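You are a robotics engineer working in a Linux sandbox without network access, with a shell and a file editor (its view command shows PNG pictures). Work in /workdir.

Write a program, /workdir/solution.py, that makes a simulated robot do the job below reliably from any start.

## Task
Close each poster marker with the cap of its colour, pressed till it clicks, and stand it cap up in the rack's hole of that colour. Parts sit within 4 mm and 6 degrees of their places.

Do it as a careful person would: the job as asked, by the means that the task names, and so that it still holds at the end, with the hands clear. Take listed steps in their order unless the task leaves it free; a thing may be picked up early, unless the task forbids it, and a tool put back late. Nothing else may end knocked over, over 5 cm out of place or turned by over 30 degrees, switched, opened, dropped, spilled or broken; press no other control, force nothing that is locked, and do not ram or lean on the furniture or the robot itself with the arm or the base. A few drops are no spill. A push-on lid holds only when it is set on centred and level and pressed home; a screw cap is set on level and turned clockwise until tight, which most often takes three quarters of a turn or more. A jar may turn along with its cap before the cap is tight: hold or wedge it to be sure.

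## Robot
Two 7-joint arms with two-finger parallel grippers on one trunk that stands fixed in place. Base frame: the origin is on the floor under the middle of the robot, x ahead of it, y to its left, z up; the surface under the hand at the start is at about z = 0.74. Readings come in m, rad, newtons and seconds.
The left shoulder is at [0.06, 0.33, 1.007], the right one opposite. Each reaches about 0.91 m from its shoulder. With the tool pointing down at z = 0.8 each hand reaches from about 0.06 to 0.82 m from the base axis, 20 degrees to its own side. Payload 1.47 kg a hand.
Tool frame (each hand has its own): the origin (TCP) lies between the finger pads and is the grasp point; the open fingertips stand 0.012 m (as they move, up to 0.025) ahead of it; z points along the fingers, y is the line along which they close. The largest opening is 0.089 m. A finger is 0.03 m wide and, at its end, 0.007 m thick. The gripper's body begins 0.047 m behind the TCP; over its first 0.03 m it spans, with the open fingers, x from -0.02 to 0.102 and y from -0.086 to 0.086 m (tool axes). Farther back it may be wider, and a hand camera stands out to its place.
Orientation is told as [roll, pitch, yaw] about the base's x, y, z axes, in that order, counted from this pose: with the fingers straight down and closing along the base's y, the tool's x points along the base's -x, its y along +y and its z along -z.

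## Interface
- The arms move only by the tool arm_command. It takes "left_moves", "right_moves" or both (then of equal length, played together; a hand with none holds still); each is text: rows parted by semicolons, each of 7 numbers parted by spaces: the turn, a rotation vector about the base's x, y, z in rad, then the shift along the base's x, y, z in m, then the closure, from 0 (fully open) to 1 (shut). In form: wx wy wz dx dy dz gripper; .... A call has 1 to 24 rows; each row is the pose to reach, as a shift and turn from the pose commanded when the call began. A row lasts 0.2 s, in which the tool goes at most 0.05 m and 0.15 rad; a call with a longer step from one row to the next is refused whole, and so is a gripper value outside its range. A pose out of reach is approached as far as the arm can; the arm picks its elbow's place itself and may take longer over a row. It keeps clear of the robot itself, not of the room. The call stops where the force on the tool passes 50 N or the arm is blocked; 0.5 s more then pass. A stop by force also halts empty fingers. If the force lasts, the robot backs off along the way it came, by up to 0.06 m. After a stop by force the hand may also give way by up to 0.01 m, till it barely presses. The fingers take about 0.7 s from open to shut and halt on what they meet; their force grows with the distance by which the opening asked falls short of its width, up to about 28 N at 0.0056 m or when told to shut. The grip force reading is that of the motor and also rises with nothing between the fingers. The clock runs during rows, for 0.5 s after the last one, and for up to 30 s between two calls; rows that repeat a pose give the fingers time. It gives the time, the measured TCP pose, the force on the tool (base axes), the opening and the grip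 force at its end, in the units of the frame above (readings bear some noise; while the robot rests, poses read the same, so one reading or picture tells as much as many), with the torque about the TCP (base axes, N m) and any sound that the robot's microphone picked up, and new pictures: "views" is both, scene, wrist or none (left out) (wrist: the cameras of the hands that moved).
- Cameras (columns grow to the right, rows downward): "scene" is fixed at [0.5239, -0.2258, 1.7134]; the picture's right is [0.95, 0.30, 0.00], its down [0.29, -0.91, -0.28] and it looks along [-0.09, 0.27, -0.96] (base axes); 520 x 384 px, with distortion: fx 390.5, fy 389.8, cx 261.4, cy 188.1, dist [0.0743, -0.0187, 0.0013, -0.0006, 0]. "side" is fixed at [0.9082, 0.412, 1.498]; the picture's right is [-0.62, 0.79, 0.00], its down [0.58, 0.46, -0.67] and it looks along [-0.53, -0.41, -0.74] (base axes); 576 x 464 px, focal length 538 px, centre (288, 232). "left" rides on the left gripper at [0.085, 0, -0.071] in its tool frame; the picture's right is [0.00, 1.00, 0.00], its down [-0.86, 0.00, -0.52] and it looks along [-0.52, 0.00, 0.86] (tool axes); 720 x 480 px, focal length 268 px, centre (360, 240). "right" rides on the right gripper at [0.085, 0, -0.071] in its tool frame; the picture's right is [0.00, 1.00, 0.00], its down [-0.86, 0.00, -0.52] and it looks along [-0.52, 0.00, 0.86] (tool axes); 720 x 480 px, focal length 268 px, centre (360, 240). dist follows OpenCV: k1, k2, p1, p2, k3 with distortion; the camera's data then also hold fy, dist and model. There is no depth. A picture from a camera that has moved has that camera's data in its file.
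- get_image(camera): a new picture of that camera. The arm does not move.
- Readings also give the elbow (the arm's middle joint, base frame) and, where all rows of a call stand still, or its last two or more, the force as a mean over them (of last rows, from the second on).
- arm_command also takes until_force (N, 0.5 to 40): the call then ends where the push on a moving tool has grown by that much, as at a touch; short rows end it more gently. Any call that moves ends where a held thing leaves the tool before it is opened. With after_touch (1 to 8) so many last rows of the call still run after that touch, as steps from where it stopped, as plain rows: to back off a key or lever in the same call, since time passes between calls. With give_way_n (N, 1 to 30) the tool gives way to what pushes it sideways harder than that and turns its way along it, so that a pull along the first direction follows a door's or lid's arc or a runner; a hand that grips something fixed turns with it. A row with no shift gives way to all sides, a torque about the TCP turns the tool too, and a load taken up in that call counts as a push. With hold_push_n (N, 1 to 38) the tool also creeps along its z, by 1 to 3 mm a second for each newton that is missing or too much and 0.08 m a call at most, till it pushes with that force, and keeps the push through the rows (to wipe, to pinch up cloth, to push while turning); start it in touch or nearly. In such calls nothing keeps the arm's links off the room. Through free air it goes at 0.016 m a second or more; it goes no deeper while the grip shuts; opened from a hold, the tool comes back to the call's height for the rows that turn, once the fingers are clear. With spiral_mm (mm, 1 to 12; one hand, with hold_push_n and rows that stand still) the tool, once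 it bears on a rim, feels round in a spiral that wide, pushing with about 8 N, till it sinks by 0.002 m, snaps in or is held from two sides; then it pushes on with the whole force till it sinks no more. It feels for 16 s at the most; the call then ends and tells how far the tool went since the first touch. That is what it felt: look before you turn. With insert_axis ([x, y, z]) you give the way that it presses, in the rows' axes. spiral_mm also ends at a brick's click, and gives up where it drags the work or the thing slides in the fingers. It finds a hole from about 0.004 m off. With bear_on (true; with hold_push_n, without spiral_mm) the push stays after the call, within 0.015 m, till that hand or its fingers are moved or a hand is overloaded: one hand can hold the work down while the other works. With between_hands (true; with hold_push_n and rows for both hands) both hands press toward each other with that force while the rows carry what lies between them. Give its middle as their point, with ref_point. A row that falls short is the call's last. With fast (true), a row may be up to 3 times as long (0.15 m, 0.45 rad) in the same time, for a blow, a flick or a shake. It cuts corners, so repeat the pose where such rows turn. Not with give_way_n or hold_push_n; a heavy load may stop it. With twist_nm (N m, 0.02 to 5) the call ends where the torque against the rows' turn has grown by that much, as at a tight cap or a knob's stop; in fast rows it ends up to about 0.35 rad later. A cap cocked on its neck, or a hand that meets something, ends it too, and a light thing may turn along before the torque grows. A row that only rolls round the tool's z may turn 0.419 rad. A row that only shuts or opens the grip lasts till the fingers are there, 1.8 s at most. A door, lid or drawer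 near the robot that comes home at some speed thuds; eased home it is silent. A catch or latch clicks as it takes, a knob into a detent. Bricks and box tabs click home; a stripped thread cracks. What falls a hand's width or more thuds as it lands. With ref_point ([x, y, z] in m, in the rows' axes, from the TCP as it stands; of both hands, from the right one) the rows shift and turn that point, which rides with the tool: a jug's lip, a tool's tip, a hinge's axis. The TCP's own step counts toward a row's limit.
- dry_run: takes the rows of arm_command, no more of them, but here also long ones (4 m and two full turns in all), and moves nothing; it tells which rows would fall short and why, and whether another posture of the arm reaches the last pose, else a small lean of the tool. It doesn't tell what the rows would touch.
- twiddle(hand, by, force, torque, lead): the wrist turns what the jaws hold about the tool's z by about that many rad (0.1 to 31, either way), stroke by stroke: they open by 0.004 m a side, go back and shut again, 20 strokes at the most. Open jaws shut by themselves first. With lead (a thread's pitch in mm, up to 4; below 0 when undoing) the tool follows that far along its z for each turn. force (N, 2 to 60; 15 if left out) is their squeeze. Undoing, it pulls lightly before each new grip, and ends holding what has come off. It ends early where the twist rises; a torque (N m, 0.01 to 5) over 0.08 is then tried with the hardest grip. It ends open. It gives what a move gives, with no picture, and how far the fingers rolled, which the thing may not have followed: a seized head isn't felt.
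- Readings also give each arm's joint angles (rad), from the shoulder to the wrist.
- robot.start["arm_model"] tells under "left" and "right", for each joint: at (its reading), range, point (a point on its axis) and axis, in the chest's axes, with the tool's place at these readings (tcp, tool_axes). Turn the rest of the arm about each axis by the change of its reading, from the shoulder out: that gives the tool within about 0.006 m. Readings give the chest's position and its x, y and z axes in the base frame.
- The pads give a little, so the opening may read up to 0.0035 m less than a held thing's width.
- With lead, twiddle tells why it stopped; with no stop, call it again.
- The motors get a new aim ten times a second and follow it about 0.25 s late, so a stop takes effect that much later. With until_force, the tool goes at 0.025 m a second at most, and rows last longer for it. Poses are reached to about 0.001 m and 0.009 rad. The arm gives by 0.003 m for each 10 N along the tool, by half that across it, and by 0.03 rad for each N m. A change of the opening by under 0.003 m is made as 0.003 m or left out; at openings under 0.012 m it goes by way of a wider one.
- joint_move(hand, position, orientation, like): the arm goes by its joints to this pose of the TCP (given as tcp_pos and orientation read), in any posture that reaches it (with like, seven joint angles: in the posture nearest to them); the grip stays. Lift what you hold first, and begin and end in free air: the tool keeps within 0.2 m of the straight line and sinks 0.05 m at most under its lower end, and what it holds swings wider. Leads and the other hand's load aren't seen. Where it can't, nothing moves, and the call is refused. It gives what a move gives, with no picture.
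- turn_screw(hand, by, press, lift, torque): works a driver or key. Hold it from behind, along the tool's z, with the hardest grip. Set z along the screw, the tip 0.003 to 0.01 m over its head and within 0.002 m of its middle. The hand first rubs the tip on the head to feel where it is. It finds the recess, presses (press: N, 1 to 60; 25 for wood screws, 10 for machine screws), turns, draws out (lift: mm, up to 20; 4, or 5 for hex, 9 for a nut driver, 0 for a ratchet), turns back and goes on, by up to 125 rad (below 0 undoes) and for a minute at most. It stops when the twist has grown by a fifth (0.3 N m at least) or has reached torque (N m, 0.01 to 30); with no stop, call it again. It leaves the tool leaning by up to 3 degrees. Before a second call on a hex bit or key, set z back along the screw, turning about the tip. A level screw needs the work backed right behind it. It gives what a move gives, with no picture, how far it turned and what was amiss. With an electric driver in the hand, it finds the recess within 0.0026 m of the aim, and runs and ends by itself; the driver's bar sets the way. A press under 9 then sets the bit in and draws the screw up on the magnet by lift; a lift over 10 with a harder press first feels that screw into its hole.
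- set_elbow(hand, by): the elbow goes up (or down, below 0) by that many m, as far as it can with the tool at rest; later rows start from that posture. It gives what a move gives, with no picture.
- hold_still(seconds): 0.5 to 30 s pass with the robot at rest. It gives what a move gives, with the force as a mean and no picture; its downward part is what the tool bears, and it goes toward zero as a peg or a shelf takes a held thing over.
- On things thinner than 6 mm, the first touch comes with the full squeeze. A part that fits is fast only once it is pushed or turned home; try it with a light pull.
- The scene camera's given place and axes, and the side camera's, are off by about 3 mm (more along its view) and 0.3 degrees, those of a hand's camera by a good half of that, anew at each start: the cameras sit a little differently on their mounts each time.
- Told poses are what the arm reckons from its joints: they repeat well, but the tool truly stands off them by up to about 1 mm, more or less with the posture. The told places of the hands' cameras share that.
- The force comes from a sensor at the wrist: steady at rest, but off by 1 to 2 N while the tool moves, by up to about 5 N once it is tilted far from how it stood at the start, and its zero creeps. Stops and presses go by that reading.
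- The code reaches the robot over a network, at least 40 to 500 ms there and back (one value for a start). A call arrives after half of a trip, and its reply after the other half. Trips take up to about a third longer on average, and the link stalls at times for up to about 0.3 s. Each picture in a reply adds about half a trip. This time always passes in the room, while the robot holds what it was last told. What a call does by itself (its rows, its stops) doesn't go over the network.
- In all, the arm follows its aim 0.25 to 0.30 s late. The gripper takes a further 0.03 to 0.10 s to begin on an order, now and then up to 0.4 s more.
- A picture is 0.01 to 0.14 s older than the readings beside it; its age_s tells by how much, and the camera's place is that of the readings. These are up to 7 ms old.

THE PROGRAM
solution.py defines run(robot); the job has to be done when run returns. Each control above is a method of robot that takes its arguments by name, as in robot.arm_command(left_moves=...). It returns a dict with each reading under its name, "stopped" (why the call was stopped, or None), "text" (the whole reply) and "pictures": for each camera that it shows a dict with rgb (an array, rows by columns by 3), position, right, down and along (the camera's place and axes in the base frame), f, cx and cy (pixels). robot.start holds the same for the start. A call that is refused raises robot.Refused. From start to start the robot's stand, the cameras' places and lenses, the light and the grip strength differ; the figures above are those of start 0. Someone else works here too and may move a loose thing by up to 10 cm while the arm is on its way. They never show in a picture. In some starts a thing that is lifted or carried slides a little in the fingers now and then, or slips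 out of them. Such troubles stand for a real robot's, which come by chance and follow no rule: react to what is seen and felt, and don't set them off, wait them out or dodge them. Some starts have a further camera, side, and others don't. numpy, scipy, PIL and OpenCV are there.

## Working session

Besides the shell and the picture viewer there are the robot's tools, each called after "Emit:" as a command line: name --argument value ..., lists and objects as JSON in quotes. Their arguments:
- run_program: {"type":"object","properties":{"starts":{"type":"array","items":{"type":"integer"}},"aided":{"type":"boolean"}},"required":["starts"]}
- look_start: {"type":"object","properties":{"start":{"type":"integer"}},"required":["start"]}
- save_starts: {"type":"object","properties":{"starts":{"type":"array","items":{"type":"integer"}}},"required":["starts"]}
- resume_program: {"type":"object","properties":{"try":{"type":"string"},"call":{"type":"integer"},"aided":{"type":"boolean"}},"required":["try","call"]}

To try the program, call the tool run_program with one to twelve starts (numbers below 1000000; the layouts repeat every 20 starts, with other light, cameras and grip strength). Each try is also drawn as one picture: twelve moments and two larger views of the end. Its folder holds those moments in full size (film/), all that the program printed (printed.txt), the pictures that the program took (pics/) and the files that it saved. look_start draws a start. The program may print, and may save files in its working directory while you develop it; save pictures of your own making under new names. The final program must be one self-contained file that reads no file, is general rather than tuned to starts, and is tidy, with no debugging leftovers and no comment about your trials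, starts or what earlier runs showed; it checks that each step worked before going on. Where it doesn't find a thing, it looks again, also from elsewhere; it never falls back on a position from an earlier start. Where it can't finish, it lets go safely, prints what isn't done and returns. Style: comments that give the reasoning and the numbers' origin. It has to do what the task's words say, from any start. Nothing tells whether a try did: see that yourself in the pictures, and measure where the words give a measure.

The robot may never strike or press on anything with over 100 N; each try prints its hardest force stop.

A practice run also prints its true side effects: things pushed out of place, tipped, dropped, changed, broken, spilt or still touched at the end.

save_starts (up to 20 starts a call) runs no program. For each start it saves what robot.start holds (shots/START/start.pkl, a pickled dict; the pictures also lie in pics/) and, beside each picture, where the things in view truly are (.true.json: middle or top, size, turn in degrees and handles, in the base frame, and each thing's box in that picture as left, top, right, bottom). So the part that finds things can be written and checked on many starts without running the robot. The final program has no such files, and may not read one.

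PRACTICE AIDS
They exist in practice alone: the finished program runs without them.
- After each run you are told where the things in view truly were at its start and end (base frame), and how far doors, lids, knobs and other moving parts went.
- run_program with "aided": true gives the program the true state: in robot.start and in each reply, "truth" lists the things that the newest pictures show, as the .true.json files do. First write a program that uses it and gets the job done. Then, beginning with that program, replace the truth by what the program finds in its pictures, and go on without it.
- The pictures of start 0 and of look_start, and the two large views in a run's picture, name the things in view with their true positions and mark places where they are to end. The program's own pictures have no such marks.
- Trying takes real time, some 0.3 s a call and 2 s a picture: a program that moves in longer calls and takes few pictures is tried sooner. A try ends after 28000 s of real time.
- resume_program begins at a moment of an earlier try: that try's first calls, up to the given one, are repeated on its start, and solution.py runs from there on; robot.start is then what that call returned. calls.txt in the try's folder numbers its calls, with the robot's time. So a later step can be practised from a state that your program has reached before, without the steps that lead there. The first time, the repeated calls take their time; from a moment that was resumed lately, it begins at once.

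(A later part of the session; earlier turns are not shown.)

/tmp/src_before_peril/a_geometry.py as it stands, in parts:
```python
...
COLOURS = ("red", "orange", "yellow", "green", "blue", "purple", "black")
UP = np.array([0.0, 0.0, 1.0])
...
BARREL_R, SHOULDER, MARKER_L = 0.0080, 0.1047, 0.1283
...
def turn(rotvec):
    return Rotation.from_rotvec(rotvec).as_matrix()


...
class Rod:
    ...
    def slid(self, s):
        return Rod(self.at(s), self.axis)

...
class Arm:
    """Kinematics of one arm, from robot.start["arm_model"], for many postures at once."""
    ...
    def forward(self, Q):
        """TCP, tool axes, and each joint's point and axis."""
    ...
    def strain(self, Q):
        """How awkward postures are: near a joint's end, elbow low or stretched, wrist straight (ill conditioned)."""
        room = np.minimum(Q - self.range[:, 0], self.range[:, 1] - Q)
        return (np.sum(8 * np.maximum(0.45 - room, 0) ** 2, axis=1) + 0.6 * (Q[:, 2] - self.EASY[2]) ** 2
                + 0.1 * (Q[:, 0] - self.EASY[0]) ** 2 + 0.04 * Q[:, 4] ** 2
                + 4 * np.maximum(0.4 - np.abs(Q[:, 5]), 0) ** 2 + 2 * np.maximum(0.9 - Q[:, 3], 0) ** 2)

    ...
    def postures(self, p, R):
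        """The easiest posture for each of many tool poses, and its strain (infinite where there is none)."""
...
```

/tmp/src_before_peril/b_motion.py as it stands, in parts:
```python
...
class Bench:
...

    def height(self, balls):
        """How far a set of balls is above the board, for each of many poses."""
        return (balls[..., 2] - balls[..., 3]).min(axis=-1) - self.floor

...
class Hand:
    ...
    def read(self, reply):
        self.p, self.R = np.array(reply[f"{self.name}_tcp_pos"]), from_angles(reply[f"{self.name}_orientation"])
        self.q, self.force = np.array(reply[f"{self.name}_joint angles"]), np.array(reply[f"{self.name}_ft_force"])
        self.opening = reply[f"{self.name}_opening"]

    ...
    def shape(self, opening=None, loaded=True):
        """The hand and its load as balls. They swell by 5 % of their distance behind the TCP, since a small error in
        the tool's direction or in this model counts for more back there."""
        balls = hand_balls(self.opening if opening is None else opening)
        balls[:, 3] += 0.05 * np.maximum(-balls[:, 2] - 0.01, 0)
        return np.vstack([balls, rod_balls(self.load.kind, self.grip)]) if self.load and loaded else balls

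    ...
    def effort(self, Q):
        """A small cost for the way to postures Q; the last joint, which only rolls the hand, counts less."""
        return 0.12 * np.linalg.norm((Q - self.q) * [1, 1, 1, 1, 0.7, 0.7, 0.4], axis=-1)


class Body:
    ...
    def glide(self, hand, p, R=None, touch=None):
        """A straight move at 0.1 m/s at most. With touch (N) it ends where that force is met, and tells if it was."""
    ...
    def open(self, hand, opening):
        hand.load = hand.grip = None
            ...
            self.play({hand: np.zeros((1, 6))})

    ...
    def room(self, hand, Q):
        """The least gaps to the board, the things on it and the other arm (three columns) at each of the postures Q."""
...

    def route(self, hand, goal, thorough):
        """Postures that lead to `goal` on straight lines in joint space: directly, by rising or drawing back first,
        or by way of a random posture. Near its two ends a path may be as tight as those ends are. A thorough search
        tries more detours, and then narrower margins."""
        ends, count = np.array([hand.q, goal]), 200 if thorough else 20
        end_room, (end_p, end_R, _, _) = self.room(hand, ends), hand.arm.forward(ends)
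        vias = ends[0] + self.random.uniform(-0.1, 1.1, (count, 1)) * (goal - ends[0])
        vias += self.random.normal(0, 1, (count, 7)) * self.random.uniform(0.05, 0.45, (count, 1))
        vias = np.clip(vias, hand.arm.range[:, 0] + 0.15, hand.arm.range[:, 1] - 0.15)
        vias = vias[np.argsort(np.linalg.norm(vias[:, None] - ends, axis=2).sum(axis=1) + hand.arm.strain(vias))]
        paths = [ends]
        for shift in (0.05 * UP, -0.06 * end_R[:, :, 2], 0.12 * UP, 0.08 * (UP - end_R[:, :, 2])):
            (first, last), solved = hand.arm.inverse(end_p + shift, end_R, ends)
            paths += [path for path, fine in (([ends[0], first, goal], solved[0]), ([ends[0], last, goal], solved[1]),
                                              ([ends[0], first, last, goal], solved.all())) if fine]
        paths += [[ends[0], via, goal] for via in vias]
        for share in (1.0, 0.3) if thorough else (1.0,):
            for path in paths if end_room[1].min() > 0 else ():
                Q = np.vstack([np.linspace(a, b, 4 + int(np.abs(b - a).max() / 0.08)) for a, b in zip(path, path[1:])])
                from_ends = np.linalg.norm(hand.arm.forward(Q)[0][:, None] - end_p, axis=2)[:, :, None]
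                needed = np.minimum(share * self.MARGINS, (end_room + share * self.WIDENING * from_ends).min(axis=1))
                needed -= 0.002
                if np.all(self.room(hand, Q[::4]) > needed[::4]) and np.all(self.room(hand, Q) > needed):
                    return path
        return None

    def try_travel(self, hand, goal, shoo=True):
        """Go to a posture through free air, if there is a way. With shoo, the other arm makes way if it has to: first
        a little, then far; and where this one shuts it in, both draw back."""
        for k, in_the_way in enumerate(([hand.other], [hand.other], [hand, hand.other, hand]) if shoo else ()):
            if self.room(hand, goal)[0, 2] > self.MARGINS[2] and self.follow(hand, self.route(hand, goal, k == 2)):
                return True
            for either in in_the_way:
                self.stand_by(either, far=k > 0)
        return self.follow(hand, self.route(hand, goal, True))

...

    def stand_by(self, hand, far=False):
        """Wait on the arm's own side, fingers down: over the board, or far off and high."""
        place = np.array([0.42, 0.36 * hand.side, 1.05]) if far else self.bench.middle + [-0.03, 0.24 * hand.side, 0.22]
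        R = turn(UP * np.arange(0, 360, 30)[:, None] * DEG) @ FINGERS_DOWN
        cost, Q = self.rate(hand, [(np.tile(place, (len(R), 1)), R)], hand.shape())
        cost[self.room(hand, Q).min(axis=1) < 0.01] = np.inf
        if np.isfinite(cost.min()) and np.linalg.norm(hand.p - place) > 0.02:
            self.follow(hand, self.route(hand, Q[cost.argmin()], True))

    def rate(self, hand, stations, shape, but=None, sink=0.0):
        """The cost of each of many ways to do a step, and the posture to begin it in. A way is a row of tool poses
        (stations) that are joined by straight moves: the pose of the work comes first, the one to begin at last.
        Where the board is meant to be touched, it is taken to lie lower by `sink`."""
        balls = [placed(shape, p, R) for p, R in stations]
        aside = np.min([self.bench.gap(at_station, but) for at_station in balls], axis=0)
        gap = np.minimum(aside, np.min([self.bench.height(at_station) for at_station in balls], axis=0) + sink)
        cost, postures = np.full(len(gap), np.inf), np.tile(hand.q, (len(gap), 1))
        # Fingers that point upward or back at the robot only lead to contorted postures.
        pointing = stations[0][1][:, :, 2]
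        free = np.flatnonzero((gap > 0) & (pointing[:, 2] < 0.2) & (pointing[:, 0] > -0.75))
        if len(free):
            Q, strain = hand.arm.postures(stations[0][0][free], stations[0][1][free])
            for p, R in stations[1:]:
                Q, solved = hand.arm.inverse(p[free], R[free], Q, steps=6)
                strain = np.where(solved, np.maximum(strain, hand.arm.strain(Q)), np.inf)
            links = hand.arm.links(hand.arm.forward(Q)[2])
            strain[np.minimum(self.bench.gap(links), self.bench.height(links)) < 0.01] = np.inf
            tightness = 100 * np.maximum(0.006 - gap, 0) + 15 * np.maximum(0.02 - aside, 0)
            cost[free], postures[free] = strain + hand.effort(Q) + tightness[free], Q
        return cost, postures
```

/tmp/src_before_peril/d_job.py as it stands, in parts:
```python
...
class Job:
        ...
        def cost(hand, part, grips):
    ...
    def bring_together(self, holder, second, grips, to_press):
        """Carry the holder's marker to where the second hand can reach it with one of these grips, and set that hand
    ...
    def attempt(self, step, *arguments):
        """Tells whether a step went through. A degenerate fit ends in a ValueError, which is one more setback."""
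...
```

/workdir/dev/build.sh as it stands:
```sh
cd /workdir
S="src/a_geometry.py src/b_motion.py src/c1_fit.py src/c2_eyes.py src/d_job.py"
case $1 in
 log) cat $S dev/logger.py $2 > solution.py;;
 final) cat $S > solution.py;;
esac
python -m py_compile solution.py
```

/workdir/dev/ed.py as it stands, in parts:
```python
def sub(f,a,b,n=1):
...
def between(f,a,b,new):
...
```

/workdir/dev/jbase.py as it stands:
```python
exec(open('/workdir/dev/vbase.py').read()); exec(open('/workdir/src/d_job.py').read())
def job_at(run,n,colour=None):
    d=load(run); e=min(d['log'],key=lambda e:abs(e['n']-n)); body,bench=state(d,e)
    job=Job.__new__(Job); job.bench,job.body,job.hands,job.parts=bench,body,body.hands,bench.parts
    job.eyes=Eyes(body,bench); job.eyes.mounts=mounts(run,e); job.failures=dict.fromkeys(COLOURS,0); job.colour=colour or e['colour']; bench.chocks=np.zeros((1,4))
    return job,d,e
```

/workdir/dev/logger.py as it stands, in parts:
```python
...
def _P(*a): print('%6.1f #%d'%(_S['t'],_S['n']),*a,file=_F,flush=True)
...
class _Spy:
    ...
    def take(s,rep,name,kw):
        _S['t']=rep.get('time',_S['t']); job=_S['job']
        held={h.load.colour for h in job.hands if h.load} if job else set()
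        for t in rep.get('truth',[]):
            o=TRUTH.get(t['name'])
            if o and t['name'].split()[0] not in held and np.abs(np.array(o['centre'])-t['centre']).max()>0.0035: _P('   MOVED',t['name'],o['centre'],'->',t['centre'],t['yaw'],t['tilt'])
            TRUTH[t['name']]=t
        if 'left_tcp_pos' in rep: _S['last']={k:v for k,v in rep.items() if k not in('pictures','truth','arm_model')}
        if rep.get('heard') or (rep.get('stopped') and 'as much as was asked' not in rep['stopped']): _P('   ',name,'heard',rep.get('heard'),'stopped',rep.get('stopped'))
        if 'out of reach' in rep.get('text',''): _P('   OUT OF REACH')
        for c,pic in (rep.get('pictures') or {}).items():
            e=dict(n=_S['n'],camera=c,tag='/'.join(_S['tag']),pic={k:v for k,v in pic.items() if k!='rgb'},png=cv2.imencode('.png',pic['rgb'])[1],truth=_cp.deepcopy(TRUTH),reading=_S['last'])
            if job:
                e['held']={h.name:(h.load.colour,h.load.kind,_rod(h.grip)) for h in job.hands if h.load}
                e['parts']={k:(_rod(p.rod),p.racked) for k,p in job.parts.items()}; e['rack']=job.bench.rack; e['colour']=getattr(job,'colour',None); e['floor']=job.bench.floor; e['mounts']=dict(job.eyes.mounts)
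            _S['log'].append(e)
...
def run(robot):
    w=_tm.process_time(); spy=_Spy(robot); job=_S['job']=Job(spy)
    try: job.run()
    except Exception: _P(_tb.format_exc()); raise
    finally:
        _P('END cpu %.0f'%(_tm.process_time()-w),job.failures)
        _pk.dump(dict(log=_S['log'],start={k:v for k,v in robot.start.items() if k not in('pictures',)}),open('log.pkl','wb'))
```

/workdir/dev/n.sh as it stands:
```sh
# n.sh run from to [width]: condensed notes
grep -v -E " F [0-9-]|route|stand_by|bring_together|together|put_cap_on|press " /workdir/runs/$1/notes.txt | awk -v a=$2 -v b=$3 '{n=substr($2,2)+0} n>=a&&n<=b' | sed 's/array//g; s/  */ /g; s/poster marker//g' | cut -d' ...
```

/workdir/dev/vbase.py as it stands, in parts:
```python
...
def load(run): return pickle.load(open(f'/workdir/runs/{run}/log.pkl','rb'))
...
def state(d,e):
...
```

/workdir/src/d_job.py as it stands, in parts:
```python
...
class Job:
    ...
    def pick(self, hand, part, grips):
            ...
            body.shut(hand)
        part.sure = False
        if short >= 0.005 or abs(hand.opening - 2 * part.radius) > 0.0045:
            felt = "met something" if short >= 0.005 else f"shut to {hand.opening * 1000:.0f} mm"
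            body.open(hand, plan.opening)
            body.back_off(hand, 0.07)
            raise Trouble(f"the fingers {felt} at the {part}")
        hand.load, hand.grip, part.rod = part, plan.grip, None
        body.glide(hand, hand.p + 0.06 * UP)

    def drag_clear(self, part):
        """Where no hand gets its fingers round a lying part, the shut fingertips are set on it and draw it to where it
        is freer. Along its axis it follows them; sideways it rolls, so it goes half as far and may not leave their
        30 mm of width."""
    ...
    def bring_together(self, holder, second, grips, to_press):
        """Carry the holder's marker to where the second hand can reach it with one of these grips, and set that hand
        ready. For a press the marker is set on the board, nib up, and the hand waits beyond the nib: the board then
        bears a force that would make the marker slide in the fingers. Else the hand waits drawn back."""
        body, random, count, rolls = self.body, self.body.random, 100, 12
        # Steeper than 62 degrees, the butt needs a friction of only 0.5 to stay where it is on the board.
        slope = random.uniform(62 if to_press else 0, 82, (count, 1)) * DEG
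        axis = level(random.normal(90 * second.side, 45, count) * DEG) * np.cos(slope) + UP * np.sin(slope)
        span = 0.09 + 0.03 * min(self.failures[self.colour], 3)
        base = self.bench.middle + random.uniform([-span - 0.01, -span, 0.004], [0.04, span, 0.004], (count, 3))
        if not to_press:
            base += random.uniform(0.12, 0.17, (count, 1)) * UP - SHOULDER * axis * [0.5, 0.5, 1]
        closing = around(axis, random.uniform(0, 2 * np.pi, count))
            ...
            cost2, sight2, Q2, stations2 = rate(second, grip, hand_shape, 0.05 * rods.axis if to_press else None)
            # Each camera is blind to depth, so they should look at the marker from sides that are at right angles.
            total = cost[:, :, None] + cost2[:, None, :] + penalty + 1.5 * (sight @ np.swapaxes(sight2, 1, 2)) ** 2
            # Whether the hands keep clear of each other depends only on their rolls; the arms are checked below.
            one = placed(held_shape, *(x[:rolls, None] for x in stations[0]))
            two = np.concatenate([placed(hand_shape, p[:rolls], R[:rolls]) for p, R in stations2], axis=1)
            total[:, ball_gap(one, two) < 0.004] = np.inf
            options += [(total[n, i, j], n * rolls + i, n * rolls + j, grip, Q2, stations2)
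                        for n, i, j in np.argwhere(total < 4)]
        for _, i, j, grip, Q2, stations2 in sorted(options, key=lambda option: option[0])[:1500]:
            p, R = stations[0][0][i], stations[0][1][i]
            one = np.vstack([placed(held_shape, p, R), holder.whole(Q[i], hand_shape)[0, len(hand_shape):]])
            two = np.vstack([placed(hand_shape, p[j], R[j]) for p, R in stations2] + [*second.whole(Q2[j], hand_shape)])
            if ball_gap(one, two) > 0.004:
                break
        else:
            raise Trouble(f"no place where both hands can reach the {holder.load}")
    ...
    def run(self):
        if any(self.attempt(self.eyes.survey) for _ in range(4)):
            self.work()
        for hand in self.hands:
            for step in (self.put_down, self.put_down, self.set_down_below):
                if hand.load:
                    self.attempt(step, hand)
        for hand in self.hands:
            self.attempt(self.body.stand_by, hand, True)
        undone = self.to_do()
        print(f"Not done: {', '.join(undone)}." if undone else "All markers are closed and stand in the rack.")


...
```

```bash
cd /workdir && cat > /tmp/e.py <<'EOF'
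exec(open('/workdir/dev/ed.py').read())
sub(B,'''    def height(self, balls):
''','''    def peril(self, p):
        """How much too near the table's edge a load is at these places. That edge is just beyond the board's, 0.14 m
        before the middle, and the floor is out of reach. A part that slips may topple or bounce for 0.09 m, and for
        more the higher it was held."""
        return np.maximum(self.middle[0] - 0.14 + 0.09 + 0.3 * (p[..., 2] - self.floor) - p[..., 0], 0)

    def height(self, balls):
''')
between(B,'''        paths += [[ends[0], via, goal] for via in vias]
''','''                needed = np.minimum(share''','''        paths += [[ends[0], via, goal] for via in vias]
        ways = []
        for path in paths if end_room[1].min() > 0 else ():
            Q = np.vstack([np.linspace(a, b, 4 + int(np.abs(b - a).max() / 0.08)) for a, b in zip(path, path[1:])])
            ways.append((path, Q, hand.arm.forward(Q)[0]))
        if hand.load:     # ways that swing it out toward the table's edge come last, in steps of 2 cm
            ways.sort(key=lambda way: int((self.bench.peril(way[2]).max() - self.bench.peril(end_p).max()) / 0.02))
        for share in (1.0, 0.3) if thorough else (1.0,):
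            for path, Q, p in ways:
                from_ends = np.linalg.norm(p[:, None] - end_p, axis=2)[:, :, None]
''')
sub(B,'''self.stand_by(either, far=k > 0)''','''self.stand_by(either, degree=k)''')
between(B,'''    def stand_by(self, hand, far=False):''','''        R = turn(UP * np.arange(0, 360, 30)''','''    def stand_by(self, hand, degree=0):
        """Wait on the arm's own side, fingers down: over the board or, at a higher degree, far off and high. A load is
        kept low and over the table up to the last degree, which is 2."""
        if hand.load and degree < 2:
            place = self.bench.middle + [-0.01, (0.24 + 0.12 * degree) * hand.side, 0.085 + hand.shape()[:, 2].max()]
        elif degree == 0:
            place = self.bench.middle + [-0.03, 0.24 * hand.side, 0.22]
        else:
            place = np.array([0.42, 0.36 * hand.side, 1.05])
''')
sub(B,'''            cost[free], postures[free] = strain + hand.effort(Q) + tightness[free], Q
''','''            cost[free], postures[free] = strain + hand.effort(Q) + tightness[free], Q
        if hand.load:
            cost += 12 * self.bench.peril(stations[0][0])
''')
sub(D,'''self.attempt(self.body.stand_by, hand, True)''','''self.attempt(self.body.stand_by, hand, 2)''')
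sub(D,'''        body.glide(hand, hand.p + 0.06 * UP)

    def drag_clear''','''        body.glide(hand, hand.p + 0.06 * UP)
        if self.bench.peril(hand.p) > 0.04:     # no place to wait with a load
            body.stand_by(hand)

    def drag_clear''')
sub(D,'''self.body.random, 100, 12''','''self.body.random, 140, 12''')
sub(D,'''np.argwhere(total < 4)''','''np.argwhere(total < 5)''')
EOF
cat dev/ed.py; python3 /tmp/e.py; sed -n '/    def route/,/    def try_travel/p' src/b_motion.py | tail -20; awk 'length>120' src/*.py
cat > dev/t_peril.py <<'EOF'
import sys
exec(open('/workdir/dev/jbase.py').read())
class Stop(Exception): pass
for run in sys.argv[1:]:
    d=load(run); seen=set(); out=[]
    for e in d['log']:
        if e['tag'].endswith('put_cap_on') and e['colour'] not in seen and len(e['held'])==2:
            seen.add(e['colour']); body,bench=state(d,e)
            job=Job.__new__(Job); job.bench,job.body,job.hands,job.parts=bench,body,body.hands,bench.parts
            job.failures=dict.fromkeys(COLOURS,0); job.colour=e['colour']
            holder=next(h for h in body.hands if h.load.kind=='marker'); cap=holder.other
            was=(holder.p[0]-bench.middle[0]+.14)*1e3; s0=holder.arm.strain(holder.q[None])[0]+cap.arm.strain(cap.q[None])[0]
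            for h in body.hands:
                h.q=Arm.EASY*1; h.p,h.R=(x[0] for x in h.arm.forward(h.q[None])[:2])
            got={}
            def travel(hand,q,shoo=True): got[hand]=q
            body.travel=travel; body.glide=lambda *a,**k:True
            t=time.process_time()
            try: job.bring_together(holder,cap,[(cap.grip.slid(-SHOULDER),0.)],True)
            except Trouble as x: out.append(str(x)); continue
            p=holder.arm.forward(got[holder][None])[0][0]; s=sum(h.arm.strain(got[h][None])[0] for h in got)
            gap=min(body.room(h,got[h])[0,1] for h in got)
            out.append('%s d %.0f->%.0f s %.1f->%.1f gap %.0f t%.1f'%(e['colour'][:3],was,(p[0]-bench.middle[0]+.14)*1e3,s0,s,gap*1e3,time.process_time()-t))
    print(run,' | '.join(out))
EOF
python3 dev/t_peril.py 028_start35 028_start36 028_start141 028_start1161
```

```text
def sub(f,a,b,n=1):
    f='/workdir/'+f; s=open(f).read(); assert s.count(a)>=1,(f,a); assert n==0 or s.count(a)==n,(f,a,s.count(a)); open(f,'w').write(s.replace(a,b))
def between(f,a,b,new):
    f='/workdir/'+f; s=open(f).read(); assert s.count(a)==1,(f,a,s.count(a)); i=s.index(a); j=len(s) if b is None else s.index(b,i+1); open(f,'w').write(s[:i]+new+s[j:])
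A,B,F,C,D=('src/'+x for x in('a_geometry.py','b_motion.py','c1_fit.py','c2_eyes.py','d_job.py'))
            (first, last), solved = hand.arm.inverse(end_p + shift, end_R, ends)
            paths += [path for path, fine in (([ends[0], first, goal], solved[0]), ([ends[0], last, goal], solved[1]),
                                              ([ends[0], first, last, goal], solved.all())) if fine]
        paths += [[ends[0], via, goal] for via in vias]
        ways = []
        for path in paths if end_room[1].min() > 0 else ():
            Q = np.vstack([np.linspace(a, b, 4 + int(np.abs(b - a).max() / 0.08)) for a, b in zip(path, path[1:])])
            ways.append((path, Q, hand.arm.forward(Q)[0]))
        if hand.load:     # ways that swing it out toward the table's edge come last, in steps of 2 cm
            ways.sort(key=lambda way: int((self.bench.peril(way[2]).max() - self.bench.peril(end_p).max()) / 0.02))
        for share in (1.0, 0.3) if thorough else (1.0,):
            for path, Q, p in ways:
                from_ends = np.linalg.norm(p[:, None] - end_p, axis=2)[:, :, None]
                needed = np.minimum(share * self.MARGINS, (end_room + share * self.WIDENING * from_ends).min(axis=1))
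                needed -= 0.002
                if np.all(self.room(hand, Q[::4]) > needed[::4]) and np.all(self.room(hand, Q) > needed):
                    return path
        return None

    def try_travel(self, hand, goal, shoo=True):
028_start35 yel d 122->144 s 0.1->0.1 gap 26 t1.9 | ora d 96->141 s 0.1->0.1 gap 43 t1.6 | gre d 108->127 s 0.1->0.0 gap 56 t1.6 | red d 116->120 s 0.1->0.1 gap 44 t1.7 | blu d 62->110 s 0.1->0.1 gap 56 t1.8 | pur d 61->154 s 0.1->0.1 gap 41 t1.8 | bla d 90->152 s 0.0->0.0 gap 32 t1.7
028_start36 blu d 148->156 s 0.1->0.1 gap 31 t1.7 | pur d 62->144 s 0.1->0.1 gap 25 t1.5 | gre d 65->132 s 0.1->0.1 gap 18 t1.6 | bla d 48->144 s 0.1->0.1 gap 38 t1.7 | yel d 129->154 s 0.0->0.1 gap 41 t1.6 | ora d 86->127 s 0.1->0.0 gap 39 t1.5 | red d 96->154 s 0.1->0.1 gap 41 t1.7
028_start141 red d 43->172 s 0.1->0.1 gap 24 t1.6 | ora d 85->152 s 0.0->0.1 gap 24 t1.5 | yel d 116->142 s 0.1->0.1 gap 49 t1.7 | gre d 66->152 s 0.0->0.1 gap 24 t1.6 | blu d 100->139 s 0.1->0.1 gap 43 t1.5 | pur d 64->142 s 0.0->0.1 gap 46 t1.7 | bla d 106->139 s 0.1->0.1 gap 43 t1.6
028_start1161 red d 122->172 s 0.1->0.1 gap 24 t1.6 | ora d 36->164 s 0.0->0.1 gap 29 t1.5 | yel d 120->142 s 0.1->0.1 gap 50 t1.7 | gre d 63->152 s 0.0->0.1 gap 24 t1.6 | blu d 97->139 s 0.1->0.1 gap 43 t1.8 | pur d 124->142 s 0.0->0.1 gap 46 t1.7 | bla d 116->139 s 0.1->0.1 gap 43 t1.7
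```

```bash
cd /workdir && python3 - <<'EOF'
exec(open('/workdir/dev/ed.py').read())
sub('dev/logger.py',"        _S['t']=rep.get('time',_S['t']); job=_S['job']\n","""        t0=_S['t']; _S['t']=rep.get('time',_S['t']); job=_S['job']
        for h in job.hands if job and 'left_tcp_pos' in rep else ():
            if h.load:
                x=float(job.bench.peril(np.array(rep[h.name+'_tcp_pos']))); _S.setdefault('ex',[]).append((_S['t']-t0,x))
                if x>.045 and _S['tag'][-1:]!=['pick']: _P('   PERIL %.0f'%(x*1e3),h.name,h.load,'/'.join(_S['tag']))
""")
sub('dev/logger.py',"        _P('END cpu","        ex=np.array(_S.get('ex',[(1,0)])); _P('EXPOSURE total %.0f s, >20mm %.0f s, >40mm %.0f s'%(ex[:,0].sum(),ex[ex[:,1]>.02,0].sum(),ex[ex[:,1]>.04,0].sum()))\n        _P('END cpu")
EOF
sh dev/build.sh log && echo ok
```

```text
ok
```

Emit:
run_program --starts '[24,252,36,141,555,1161,37,38]' --aided true

```text
start 24: the program ran to its end; ended at 787 s after 559 calls; force stops 0; side effects: none; picture: runs/029_start24/film.png
truly, at the start (base frame, m): red poster marker middle [0.544, -0.319, 0.757], turned 90.0 degrees; orange poster marker middle [0.544, 0.156, 0.757], turned 90.0 degrees; yellow poster marker middle [0.544, -0.219, 0.757], turned 90.0 degrees; green poster marker middle [0.544, 0.248, 0.757], turned 90.0 degrees; blue poster marker middle [0.544, 0.11, 0.757], turned 90.0 degrees; purple poster marker middle [0.526, -0.269, 0.757], turned 90.0 degrees; black poster marker middle [0.526, 0.202, 0.757], turned 90.0 degrees; red poster marker cap middle [0.49, -0.014, 0.766], turned 90.0 degrees; orange poster marker cap middle [0.545, -0.122, 0.766], turned 90.0 degrees; yellow poster marker cap middle [0.545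, 0.022, 0.766], turned 90.0 degrees; green poster marker cap middle [0.49, -0.086, 0.766], turned 90.0 degrees; blue poster marker cap middle [0.49, -0.158, 0.766], turned 90.0 degrees; purple poster marker cap middle [0.49, 0.058, 0.766], turned 90.0 degrees; black poster marker cap middle [0.545, -0.05, 0.766], turned 90.0 degrees; marker work board middle [0.59, -0.05, 0.746], turned -90.0 degrees; marker rack middle [0.678, -0.05, 0.772], turned -90.0 degrees
truly, at the end (base frame, m): red poster marker middle [0.684, 0.065, 0.825], turned 73.0 degrees; orange poster marker middle [0.684, 0.027, 0.825], turned 174.0 degrees; yellow poster marker middle [0.684, -0.011, 0.825], turned 7.0 degrees; green poster marker middle [0.684, -0.049, 0.825], turned 173.0 degrees; blue poster marker middle [0.684, -0.087, 0.825], turned 89.0 degrees; purple poster marker middle [0.684, -0.126, 0.825], turned 1.0 degrees; black poster marker middle [0.684, -0.164, 0.825], turned -59.0 degrees; red poster marker cap middle [0.684, 0.065, 0.882], turned 35.0 degrees; orange poster marker cap middle [0.684, 0.027, 0.882], turned -135.0 degrees; yellow poster marker cap middle [0.684, -0.011, 0.882], turned 70.0 degrees; green poster marker cap middle [0.684, -0.049, 0.882], turned -161.0 degrees; blue poster marker cap middle [0.684, -0.087, 0.882], turned 161.0 degrees; purple poster marker cap middle [0.684, -0.126, 0.882], turned 125.0 degrees; black poster marker cap middle [0.684, -0.164, 0.882], turned 95.0 degrees
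All markers are closed and stand in the rack.

start 252: the program ran to its end; ended at 1012 s after 682 calls; force stops 0; side effects: none; picture: runs/029_start252/film.png
truly, at the start (base frame, m): red poster marker middle [0.544, -0.219, 0.757], turned 90.0 degrees; orange poster marker middle [0.544, 0.256, 0.757], turned 90.0 degrees; yellow poster marker middle [0.544, -0.119, 0.757], turned 90.0 degrees; green poster marker middle [0.544, 0.348, 0.757], turned 90.0 degrees; blue poster marker middle [0.544, 0.21, 0.757], turned 90.0 degrees; purple poster marker middle [0.526, -0.169, 0.757], turned 90.0 degrees; black poster marker middle [0.526, 0.302, 0.757], turned 90.0 degrees; red poster marker cap middle [0.49, 0.086, 0.766], turned 90.0 degrees; orange poster marker cap middle [0.545, -0.022, 0.766], turned 90.0 degrees; yellow poster marker cap middle [0.545, 0.122, 0.766], turned 90.0 degrees; green poster marker cap middle [0.49, 0.014, 0.766], turned 90.0 degrees; blue poster marker cap middle [0.49, -0.058, 0.766], turned 90.0 degrees; purple poster marker cap middle [0.49, 0.158, 0.766], turned 90.0 degrees; black poster marker cap middle [0.545, 0.05, 0.766], turned 90.0 degrees; marker work board middle [0.59, 0.05, 0.746], turned -90.0 degrees; marker rack middle [0.678, 0.05, 0.772], turned -90.0 degrees
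truly, at the end (base frame, m): red poster marker middle [0.684, 0.165, 0.825], turned 10.0 degrees; orange poster marker middle [0.685, 0.127, 0.825], turned 178.0 degrees; yellow poster marker middle [0.684, 0.089, 0.825], turned -2.0 degrees; green poster marker middle [0.684, 0.051, 0.825], turned -7.0 degrees; blue poster marker middle [0.684, 0.013, 0.825], turned 166.0 degrees; purple poster marker middle [0.684, -0.025, 0.825], turned 7.0 degrees; black poster marker middle [0.684, -0.063, 0.825], turned -57.0 degrees; red poster marker cap middle [0.684, 0.165, 0.882], turned 50.0 degrees; orange poster marker cap middle [0.685, 0.127, 0.882], turned -109.0 degrees; yellow poster marker cap middle [0.684, 0.089, 0.882], turned 66.0 degrees; green poster marker cap middle [0.684, 0.051, 0.882], turned -64.0 degrees; blue poster marker cap middle [0.684, 0.013, 0.882], turned 130.0 degrees; purple poster marker cap middle [0.684, -0.025, 0.882], turned 138.0 degrees; black poster marker cap middle [0.684, -0.063, 0.882], turned 105.0 degrees
Setback: the blue cap slipped out of the fingers.
Setback: the purple cap doesn't go on.
Setback: the black marker slipped out of the fingers.
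Setback: the yellow marker or its cap has shifted in the fingers.
All markers are closed and stand in the rack.

start 36: the program ran to its end; ended at 878 s after 540 calls; force stops 0; side effects: none; picture: runs/029_start36/film.png
truly, at the start (base frame, m): red poster marker middle [0.544, -0.219, 0.757], turned 90.0 degrees; orange poster marker middle [0.544, 0.256, 0.757], turned 90.0 degrees; yellow poster marker middle [0.544, -0.119, 0.757], turned 90.0 degrees; green poster marker middle [0.544, 0.348, 0.757], turned 90.0 degrees; blue poster marker middle [0.544, 0.21, 0.757], turned 90.0 degrees; purple poster marker middle [0.526, -0.169, 0.757], turned 90.0 degrees; black poster marker middle [0.526, 0.302, 0.757], turned 90.0 degrees; red poster marker cap middle [0.49, 0.086, 0.766], turned 90.0 degrees; orange poster marker cap middle [0.545, -0.022, 0.766], turned 90.0 degrees; yellow poster marker cap middle [0.545, 0.122, 0.766], turned 90.0 degrees; green poster marker cap middle [0.49, 0.014, 0.766], turned 90.0 degrees; blue poster marker cap middle [0.49, -0.058, 0.766], turned 90.0 degrees; purple poster marker cap middle [0.49, 0.158, 0.766], turned 90.0 degrees; black poster marker cap middle [0.545, 0.05, 0.766], turned 90.0 degrees; marker work board middle [0.59, 0.05, 0.746], turned -90.0 degrees; marker rack middle [0.678, 0.05, 0.772], turned -90.0 degrees
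truly, at the end (base frame, m): red poster marker middle [0.684, 0.165, 0.825], turned 79.0 degrees; orange poster marker middle [0.685, 0.127, 0.825], turned -1.0 degrees; yellow poster marker middle [0.685, 0.089, 0.825], turned 2.0 degrees; green poster marker middle [0.684, 0.051, 0.825], turned -7.0 degrees; blue poster marker middle [0.685, 0.013, 0.825], turned 165.0 degrees; purple poster marker middle [0.684, -0.026, 0.825], turned 6.0 degrees; black poster marker middle [0.684, -0.063, 0.825], turned -81.0 degrees; red poster marker cap middle [0.684, 0.165, 0.882], turned 61.0 degrees; orange poster marker cap middle [0.685, 0.127, 0.882], turned 76.0 degrees; yellow poster marker cap middle [0.685, 0.089, 0.882], turned 84.0 degrees; green poster marker cap middle [0.684, 0.051, 0.882], turned 118.0 degrees; blue poster marker cap middle [0.685, 0.013, 0.882], turned -145.0 degrees; purple poster marker cap middle [0.684, -0.026, 0.882], turned 75.0 degrees; black poster marker cap middle [0.684, -0.063, 0.882], turned 0.0 degrees
All markers are closed and stand in the rack.

start 141: the program ran to its end; ended at 963 s after 645 calls; force stops 0; side effects: none; picture: runs/029_start141/film.png
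truly, at the start (base frame, m): red poster marker middle [0.644, -0.369, 0.757], turned 90.0 degrees; orange poster marker middle [0.644, 0.106, 0.757], turned 90.0 degrees; yellow poster marker middle [0.644, -0.269, 0.757], turned 90.0 degrees; green poster marker middle [0.644, 0.198, 0.757], turned 90.0 degrees; blue poster marker middle [0.644, 0.06, 0.757], turned 90.0 degrees; purple poster marker middle [0.626, -0.319, 0.757], turned 90.0 degrees; black poster marker middle [0.626, 0.152, 0.757], turned 90.0 degrees; red poster marker cap middle [0.59, -0.064, 0.766], turned 90.0 degrees; orange poster marker cap middle [0.645, -0.172, 0.766], turned 90.0 degrees; yellow poster marker cap middle [0.645, -0.028, 0.766], turned 90.0 degrees; green poster marker cap middle [0.59, -0.136, 0.766], turned 90.0 degrees; blue poster marker cap middle [0.59, -0.208, 0.766], turned 90.0 degrees; purple poster marker cap middle [0.59, 0.008, 0.766], turned 90.0 degrees; black poster marker cap middle [0.645, -0.1, 0.766], turned 90.0 degrees; marker work board middle [0.69, -0.1, 0.746], turned -90.0 degrees
truly, at the end (base frame, m): red poster marker middle [0.785, 0.014, 0.825], turned 176.0 degrees; orange poster marker middle [0.784, -0.024, 0.825], turned 51.0 degrees; yellow poster marker middle [0.784, -0.062, 0.825], turned 173.0 degrees; green poster marker middle [0.785, -0.1, 0.825], turned 38.0 degrees; blue poster marker middle [0.784, -0.138, 0.825], turned 4.0 degrees; purple poster marker middle [0.784, -0.176, 0.825], turned 2.0 degrees; black poster marker middle [0.784, -0.213, 0.825], turned -120.0 degrees; red poster marker cap middle [0.785, 0.014, 0.882], turned 61.0 degrees; orange poster marker cap middle [0.784, -0.024, 0.882], turned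 15.0 degrees; yellow poster marker cap middle [0.784, -0.062, 0.882], turned 135.0 degrees; green poster marker cap middle [0.785, -0.1, 0.882], turned 13.0 degrees; blue poster marker cap middle [0.784, -0.138, 0.882], turned -70.0 degrees; purple poster marker cap middle [0.784, -0.176, 0.882], turned -120.0 degrees; black poster marker cap middle [0.784, -0.213, 0.882], turned 37.0 degrees
Setback: the blue marker slipped out of the fingers.
Setback: the fingers met something at the blue marker.
All markers are closed and stand in the rack.

start 555: the program ran to its end; ended at 753 s after 551 calls; force stops 0; side effects: none; picture: runs/029_start555/film.png
truly, at the start (base frame, m): red poster marker middle [0.544, -0.319, 0.757], turned 90.0 degrees; orange poster marker middle [0.544, 0.156, 0.757], turned 90.0 degrees; yellow poster marker middle [0.544, -0.219, 0.757], turned 90.0 degrees; green poster marker middle [0.544, 0.248, 0.757], turned 90.0 degrees; blue poster marker middle [0.544, 0.11, 0.757], turned 90.0 degrees; purple poster marker middle [0.526, -0.269, 0.757], turned 90.0 degrees; black poster marker middle [0.526, 0.202, 0.757], turned 90.0 degrees; red poster marker cap middle [0.49, -0.014, 0.766], turned 90.0 degrees; orange poster marker cap middle [0.545, -0.122, 0.766], turned 90.0 degrees; yellow poster marker cap middle [0.545, 0.022, 0.766], turned 90.0 degrees; green poster marker cap middle [0.49, -0.086, 0.766], turned 90.0 degrees; blue poster marker cap middle [0.49, -0.158, 0.766], turned 90.0 degrees; purple poster marker cap middle [0.49, 0.058, 0.766], turned 90.0 degrees; black poster marker cap middle [0.545, -0.05, 0.766], turned 90.0 degrees; marker work board middle [0.59, -0.05, 0.746],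 turned -90.0 degrees; marker rack middle [0.678, -0.05, 0.772], turned -90.0 degrees
truly, at the end (base frame, m): red poster marker middle [0.685, 0.064, 0.825], turned 3.0 degrees; orange poster marker middle [0.684, 0.026, 0.825], turned 164.0 degrees; yellow poster marker middle [0.684, -0.012, 0.825], turned 175.0 degrees; green poster marker middle [0.685, -0.05, 0.825], turned 174.0 degrees; blue poster marker middle [0.685, -0.087, 0.825], turned 121.0 degrees; purple poster marker middle [0.684, -0.126, 0.825], turned 28.0 degrees; black poster marker middle [0.685, -0.164, 0.825], turned -89.0 degrees; red poster marker cap middle [0.685, 0.064, 0.882], turned -15.0 degrees; orange poster marker cap middle [0.684, 0.026, 0.882], turned 95.0 degrees; yellow poster marker cap middle [0.684, -0.012, 0.882], turned 60.0 degrees; green poster marker cap middle [0.685, -0.05, 0.882], turned -164.0 degrees; blue poster marker cap middle [0.685, -0.087, 0.882], turned 56.0 degrees; purple poster marker cap middle [0.684, -0.126, 0.882], turned 126.0 degrees; black poster marker cap middle [0.685, -0.164, 0.882], turned 62.0 degrees
Setback: the purple marker slipped out of the fingers.
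All markers are closed and stand in the rack.

start 1161: the program ran to its end; ended at 915 s after 623 calls; force stops 0; side effects: none; picture: runs/029_start1161/film.png
truly, at the start (base frame, m): red poster marker middle [0.644, -0.369, 0.757], turned 90.0 degrees; orange poster marker middle [0.644, 0.106, 0.757], turned 90.0 degrees; yellow poster marker middle [0.644, -0.269, 0.757], turned 90.0 degrees; green poster marker middle [0.644, 0.198, 0.757], turned 90.0 degrees; blue poster marker middle [0.644, 0.06, 0.757], turned 90.0 degrees; purple poster marker middle [0.626, -0.319, 0.757], turned 90.0 degrees; black poster marker middle [0.626, 0.152, 0.757], turned 90.0 degrees; red poster marker cap middle [0.59, -0.064, 0.766], turned 90.0 degrees; orange poster marker cap middle [0.645, -0.172, 0.766], turned 90.0 degrees; yellow poster marker cap middle [0.645, -0.028, 0.766], turned 90.0 degrees; green poster marker cap middle [0.59, -0.136, 0.766], turned 90.0 degrees; blue poster marker cap middle [0.59, -0.208, 0.766], turned 90.0 degrees; purple poster marker cap middle [0.59, 0.008, 0.766], turned 90.0 degrees; black poster marker cap middle [0.645, -0.1, 0.766], turned 90.0 degrees; marker work board middle [0.69, -0.1, 0.746], turned -90.0 degrees
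truly, at the end (base frame, m): red poster marker middle [0.784, 0.014, 0.825], turned 176.0 degrees; orange poster marker middle [0.785, -0.023, 0.825], turned -16.0 degrees; yellow poster marker middle [0.785, -0.062, 0.825], turned 174.0 degrees; green poster marker middle [0.784, -0.099, 0.825], turned 33.0 degrees; blue poster marker middle [0.785, -0.137, 0.825], turned 28.0 degrees; purple poster marker middle [0.785, -0.175, 0.825], turned -51.0 degrees; black poster marker middle [0.784, -0.213, 0.825], turned -142.0 degrees; red poster marker cap middle [0.784, 0.014, 0.882], turned 45.0 degrees; orange poster marker cap middle [0.785, -0.023, 0.882], turned -71.0 degrees; yellow poster marker cap middle [0.785, -0.062, 0.882], turned 89.0 degrees; green poster marker cap middle [0.784, -0.099, 0.882], turned -5.0 degrees; blue poster marker cap middle [0.785, -0.137, 0.882], turned -6.0 degrees; purple poster marker cap middle [0.785, -0.175, 0.882], turned 98.0 degrees; black poster marker cap middle [0.784, -0.213, 0.882], turned 4.0 degrees
Setback: the purple marker slipped out of the fingers.
Setback: the black cap slipped out of the fingers.
All markers are closed and stand in the rack.

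start 37: the program ran to its end; ended at 877 s after 576 calls; force stops 0; side effects: none; picture: runs/029_start37/film.png
truly, at the start (base frame, m): red poster marker middle [0.644, -0.219, 0.757], turned 90.0 degrees; orange poster marker middle [0.644, 0.256, 0.757], turned 90.0 degrees; yellow poster marker middle [0.644, -0.119, 0.757], turned 90.0 degrees; green poster marker middle [0.644, 0.348, 0.757], turned 90.0 degrees; blue poster marker middle [0.644, 0.21, 0.757], turned 90.0 degrees; purple poster marker middle [0.626, -0.169, 0.757], turned 90.0 degrees; black poster marker middle [0.626, 0.302, 0.757], turned 90.0 degrees; red poster marker cap middle [0.59, 0.086, 0.766], turned 90.0 degrees; orange poster marker cap middle [0.645, -0.022, 0.766], turned 90.0 degrees; yellow poster marker cap middle [0.645, 0.122, 0.766], turned 90.0 degrees; green poster marker cap middle [0.59, 0.014, 0.766], turned 90.0 degrees; blue poster marker cap middle [0.59, -0.058, 0.766], turned 90.0 degrees; purple poster marker cap middle [0.59, 0.158, 0.766], turned 90.0 degrees; black poster marker cap middle [0.645, 0.05, 0.766], turned 90.0 degrees
truly, at the end (base frame, m): red poster marker middle [0.784, 0.163, 0.825], turned 129.0 degrees; orange poster marker middle [0.783, 0.126, 0.825], turned -11.0 degrees; yellow poster marker middle [0.784, 0.088, 0.825], turned 131.0 degrees; green poster marker middle [0.785, 0.05, 0.825], turned -6.0 degrees; blue poster marker middle [0.784, 0.013, 0.825], turned 176.0 degrees; purple poster marker middle [0.784, -0.027, 0.825], turned 6.0 degrees; black poster marker middle [0.784, -0.064, 0.825], turned -151.0 degrees; red poster marker cap middle [0.784, 0.163, 0.882], turned -145.0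 degrees; orange poster marker cap middle [0.783, 0.126, 0.882], turned 46.0 degrees; yellow poster marker cap middle [0.784, 0.088, 0.882], turned 80.0 degrees; green poster marker cap middle [0.785, 0.05, 0.882], turned 120.0 degrees; blue poster marker cap middle [0.784, 0.013, 0.882], turned 165.0 degrees; purple poster marker cap middle [0.784, -0.027, 0.882], turned -105.0 degrees; black poster marker cap middle [0.784, -0.064, 0.882], turned 171.0 degrees
All markers are closed and stand in the rack.

start 38: the program ran to its end; ended at 836 s after 581 calls; force stops 0; side effects: none; picture: runs/029_start38/film.png
truly, at the start (base frame, m): red poster marker middle [0.544, -0.219, 0.757], turned 90.0 degrees; orange poster marker middle [0.544, 0.256, 0.757], turned 90.0 degrees; yellow poster marker middle [0.544, -0.119, 0.757], turned 90.0 degrees; green poster marker middle [0.544, 0.348, 0.757], turned 90.0 degrees; blue poster marker middle [0.544, 0.21, 0.757], turned 90.0 degrees; purple poster marker middle [0.526, -0.169, 0.757], turned 90.0 degrees; black poster marker middle [0.526, 0.302, 0.757], turned 90.0 degrees; red poster marker cap middle [0.49, 0.086, 0.766], turned 90.0 degrees; orange poster marker cap middle [0.545, -0.022, 0.766], turned 90.0 degrees; yellow poster marker cap middle [0.545, 0.122, 0.766], turned 90.0 degrees; green poster marker cap middle [0.49, 0.014, 0.766], turned 90.0 degrees; blue poster marker cap middle [0.49, -0.058, 0.766], turned 90.0 degrees; purple poster marker cap middle [0.49, 0.158, 0.766], turned 90.0 degrees; black poster marker cap middle [0.545, 0.05, 0.766], turned 90.0 degrees; marker rack middle [0.678, 0.05, 0.772], turned -90.0 degrees; marker work board middle [0.59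, 0.05, 0.746], turned -90.0 degrees
truly, at the end (base frame, m): red poster marker middle [0.684, 0.164, 0.825], turned 80.0 degrees; orange poster marker middle [0.684, 0.127, 0.825], turned 0.0 degrees; yellow poster marker middle [0.685, 0.089, 0.825], turned 1.0 degrees; green poster marker middle [0.684, 0.051, 0.825], turned -6.0 degrees; blue poster marker middle [0.684, 0.013, 0.825], turned 165.0 degrees; purple poster marker middle [0.684, -0.026, 0.825], turned -165.0 degrees; black poster marker middle [0.685, -0.063, 0.825], turned -2.0 degrees; red poster marker cap middle [0.684, 0.164, 0.882], turned 61.0 degrees; orange poster marker cap middle [0.684, 0.127, 0.882], turned 71.0 degrees; yellow poster marker cap middle [0.685, 0.089, 0.882], turned 84.0 degrees; green poster marker cap middle [0.684, 0.051, 0.882], turned -90.0 degrees; blue poster marker cap middle [0.684, 0.013, 0.882], turned -145.0 degrees; purple poster marker cap middle [0.684, -0.026, 0.882], turned 85.0 degrees; black poster marker cap middle [0.685, -0.063, 0.882], turned 80.0 degrees
All markers are closed and stand in the rack.
```

```bash
cd /workdir; for r in runs/029_*; do echo "== $r $(grep EXPOSURE $r/notes.txt | cut -d' ' -f3- | sed 's/^ *//') perils $(grep -c PERIL $r/notes.txt)"; grep -E "TROUBLE|SHORT|REFUSED|MOVED|OUT OF" $r/notes.txt | sed 's/poster marker//; s/  */ /g' | cut -c1-130 | head -12; done; grep -h PERIL runs/029_*/notes.txt | awk '{k=$NF; n[k]++; if($4>m[k])m[k]=$4} END{for(k in n)print k,n[k],m[k]}'
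```

```text
== runs/029_start1161 #623 EXPOSURE total 1031 s, >20mm 35 s, >40mm 17 s perils 3
 626.8 #427 TROUBLE the purple marker slipped out of the fingers
 797.6 #546 TROUBLE the black cap slipped out of the fingers
== runs/029_start141 #644 EXPOSURE total 1113 s, >20mm 46 s, >40mm 20 s perils 6
 555.7 #379 TROUBLE the blue marker slipped out of the fingers
 584.8 #397 TROUBLE the fingers met something at the blue marker
 607.3 #409 MOVED black cap [0.648, -0.102, 0.766] -> [0.65, -0.108, 0.766] 93.0 0
 732.6 #493 REFUSED joint_move it found no way there; nothing moved [array([ 0.377, 0.613, -0.098, 1.356, 0.059, 1.171, -2.349]), 
== runs/029_start24 #559 EXPOSURE total 931 s, >20mm 19 s, >40mm 12 s perils 2
== runs/029_start252 EXPOSURE total 1223 s, >20mm 42 s, >40mm 24 s perils 7
 61.0 #32 TROUBLE the blue cap slipped out of the fingers
 269.7 #176 TROUBLE the purple cap doesn't go on
 546.1 #358 MOVED red cap [0.49, 0.086, 0.766] -> [0.486, 0.078, 0.766] 116.0 0
 546.1 #358 TROUBLE the black marker slipped out of the fingers
 681.3 #449 TROUBLE the yellow marker or its cap has shifted in the fingers
== runs/029_start36 #540 EXPOSURE total 1006 s, >20mm 29 s, >40mm 20 s perils 5
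== runs/029_start37 #576 EXPOSURE total 994 s, >20mm 27 s, >40mm 10 s perils 2
== runs/029_start38 #581 EXPOSURE total 973 s, >20mm 36 s, >40mm 19 s perils 6
== runs/029_start555 #551 EXPOSURE total 864 s, >20mm 43 s, >40mm 18 s perils 5
 550.4 #402 TROUBLE the purple marker slipped out of the fingers
finish/put_cap_on/bring_together 26 117
finish/pick/stand_by 1 80
finish/stand 9 144
```

```bash
cd /workdir && grep -h -B2 -A1 PERIL runs/029_start141/notes.txt runs/029_start38/notes.txt | sed 's/  */ /g' | cut -c1-110 | head -44; echo; sh dev/n.sh 029_start252 128 150 210 | grep -v TOUCH | head -10; sh dev/n.sh 029_start252 436 458 230 | head -10
```

```text
 611.3 #412 bring_together left right
 611.3 #412 route left False 4
 616.3 #414 PERIL 50 left blue marker finish/put_cap_on/bring_together
 621.8 #417 route right True 3
--
 716.9 #485 bring_together right left
 716.9 #485 route right False 4
 719.8 #486 PERIL 50 right purple marker finish/put_cap_on/bring_together
 730.6 #492 route left True 3
--
 801.5 #541 route right True 3
 809.1 #545 route left False 4
 810.4 #546 PERIL 48 left purple closed marker finish/stand
 812.6 #547 PERIL 56 left purple closed marker finish/stand
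 814.7 #548 PERIL 46 left purple closed marker finish/stand
 818.7 #550 PERIL 69 left purple closed marker finish/stand
 820.2 #552 <measure_held> l d[ 1.2 -0.2 -0.1] 0.0° err [ 1.2 0.1 -2.1] rack [-0.2 0.4 0.2] [N1 0.74/0.72] lcl
--
 359.9 #250 route left True 3
 367.1 #254 route right False 3
 369.4 #255 PERIL 86 right green closed marker finish/stand
 372.0 #256 PERIL 53 right green closed marker finish/stand
 379.5 #261 <measure_held> r d[ 0.5 0.6 -1.3] 0.2° err [-1.6 1.2 0.4] rack [0.3 0.6 0. ] [N1 0.59/0.65] [F1 0.
--
 526.3 #360 stand_by left
 530.1 #361 route right False 4
 531.4 #362 PERIL 51 right yellow marker finish/put_cap_on/bring_together
 539.5 #367 route left True 3
--
 623.6 #429 route right True 3
 627.5 #431 route left False 4
 628.9 #432 PERIL 64 left orange marker finish/put_cap_on/bring_together
 635.0 #436 PERIL 52 left orange marker finish/put_cap_on/bring_together
 638.7 #438 route right True 3
--
 757.2 #518 bring_together right left
 757.2 #518 route right False 4
 760.2 #519 PERIL 52 right red marker finish/put_cap_on/bring_together
 769.4 #525 route left True 3

#130 <measure_held> l d[-0. 0. -0.] 0.0° err [ -0.1 -5.1 -11.2] | r d[ 0.5 -0. 1.1] 0.1° err [-0.1 1.5 -0.3] lca 0.35/0.34 [N2 0.75/0.57] lma 0.85/0.59 rma 0.77/0.76
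#133 <measure_held> l d[ 0.1 -0. -0.9] 0.3° err [-4.1 -2.1 -5.9] | r d[ 0.2 -0.1 0. ] 0.0° err [ 0. 1.5 -0.5] [N2 0.40/0.21] [F2 0.36/0.23] [F2 0.41/0.21] lca 0.68/0.28 rca 0.38/0.23 [N2 0.78/0.61] lma 0.87/0.6
#133 <measure_held> l d[-3.5 -0. -6. ] 0.1° err [-4.1 -2.1 -5.9] | r d[-0.3 0.1 0.1] 0.1° err [ 0. 1.5 -0.5] [N2 0.40/0.21] [F2 0.36/0.23] [F2 0.41/0.21] lca 0.68/0.28 rca 0.38/0.23 [N2 0.78/0.61] lma 0.87/0.61
#136 <measure_held> l d[ 0.1 -0.1 -0.3] 0.3° err [-4. -2.1 -6. ] | r d[-0. -0. -0.1] 0.0° err [ 0. 1.5 -0.5] lca 0.61/0.26 [N2 0.77/0.60] lma 0.86/0.61 rma 0.77/0.77
#141 <measure_held> l d[-0.1 -0.2 -0.2] 0.4° err [-4.4 -1.3 -5.6] | r d[ 0.1 -0. -0.2] 0.1° err [-0.6 0.6 -0.3] lca 0.70/0.38 [N2 0.77/0.62] lma 0.87/0.62 rma 0.76/0.75
#146 <measure_held> l d[0.4 0.2 0.1] 0.4° err [-4. -1.6 -6.1] | r d[ 0.1 -0.2 0.3] 0.1° err [ 0.3 1. -0.2] lca 0.64/0.36 [N2 0.77/0.60] lma 0.86/0.62 rma 0.78/0.75
#437 picked at 17.0 ang 0 open 0.0172 q [ 0.497 0.337 -0.099 1.983 0.045 0.82 -2.246]
#449 <measure_held> l d[-0.1 -0. -0.1] 0.4° err [ 0.1 0.3 -0.9] | r d[-0. -0.2 -0.1] 0.1° err [ 0. 0.4 -0.4] lca 0.75/0.40 [N2 0.81/0.54] lma 0.83/0.53 rma 0.82/0.80
#449 <measure_held> l d[-0.3 -0.1 0.2] 1.0° err [ 0.1 0.3 -0.9] | r d[ 8.6 -0.3 -9.4] 10.1° err [ 0. 0.4 -0.4] lca 0.75/0.40 [N2 0.81/0.54] lma 0.83/0.53 rma 0.82/0.80
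#449 TROUBLE the yellow marker or its cap has shifted in the fingers
#449 finish yellow
```

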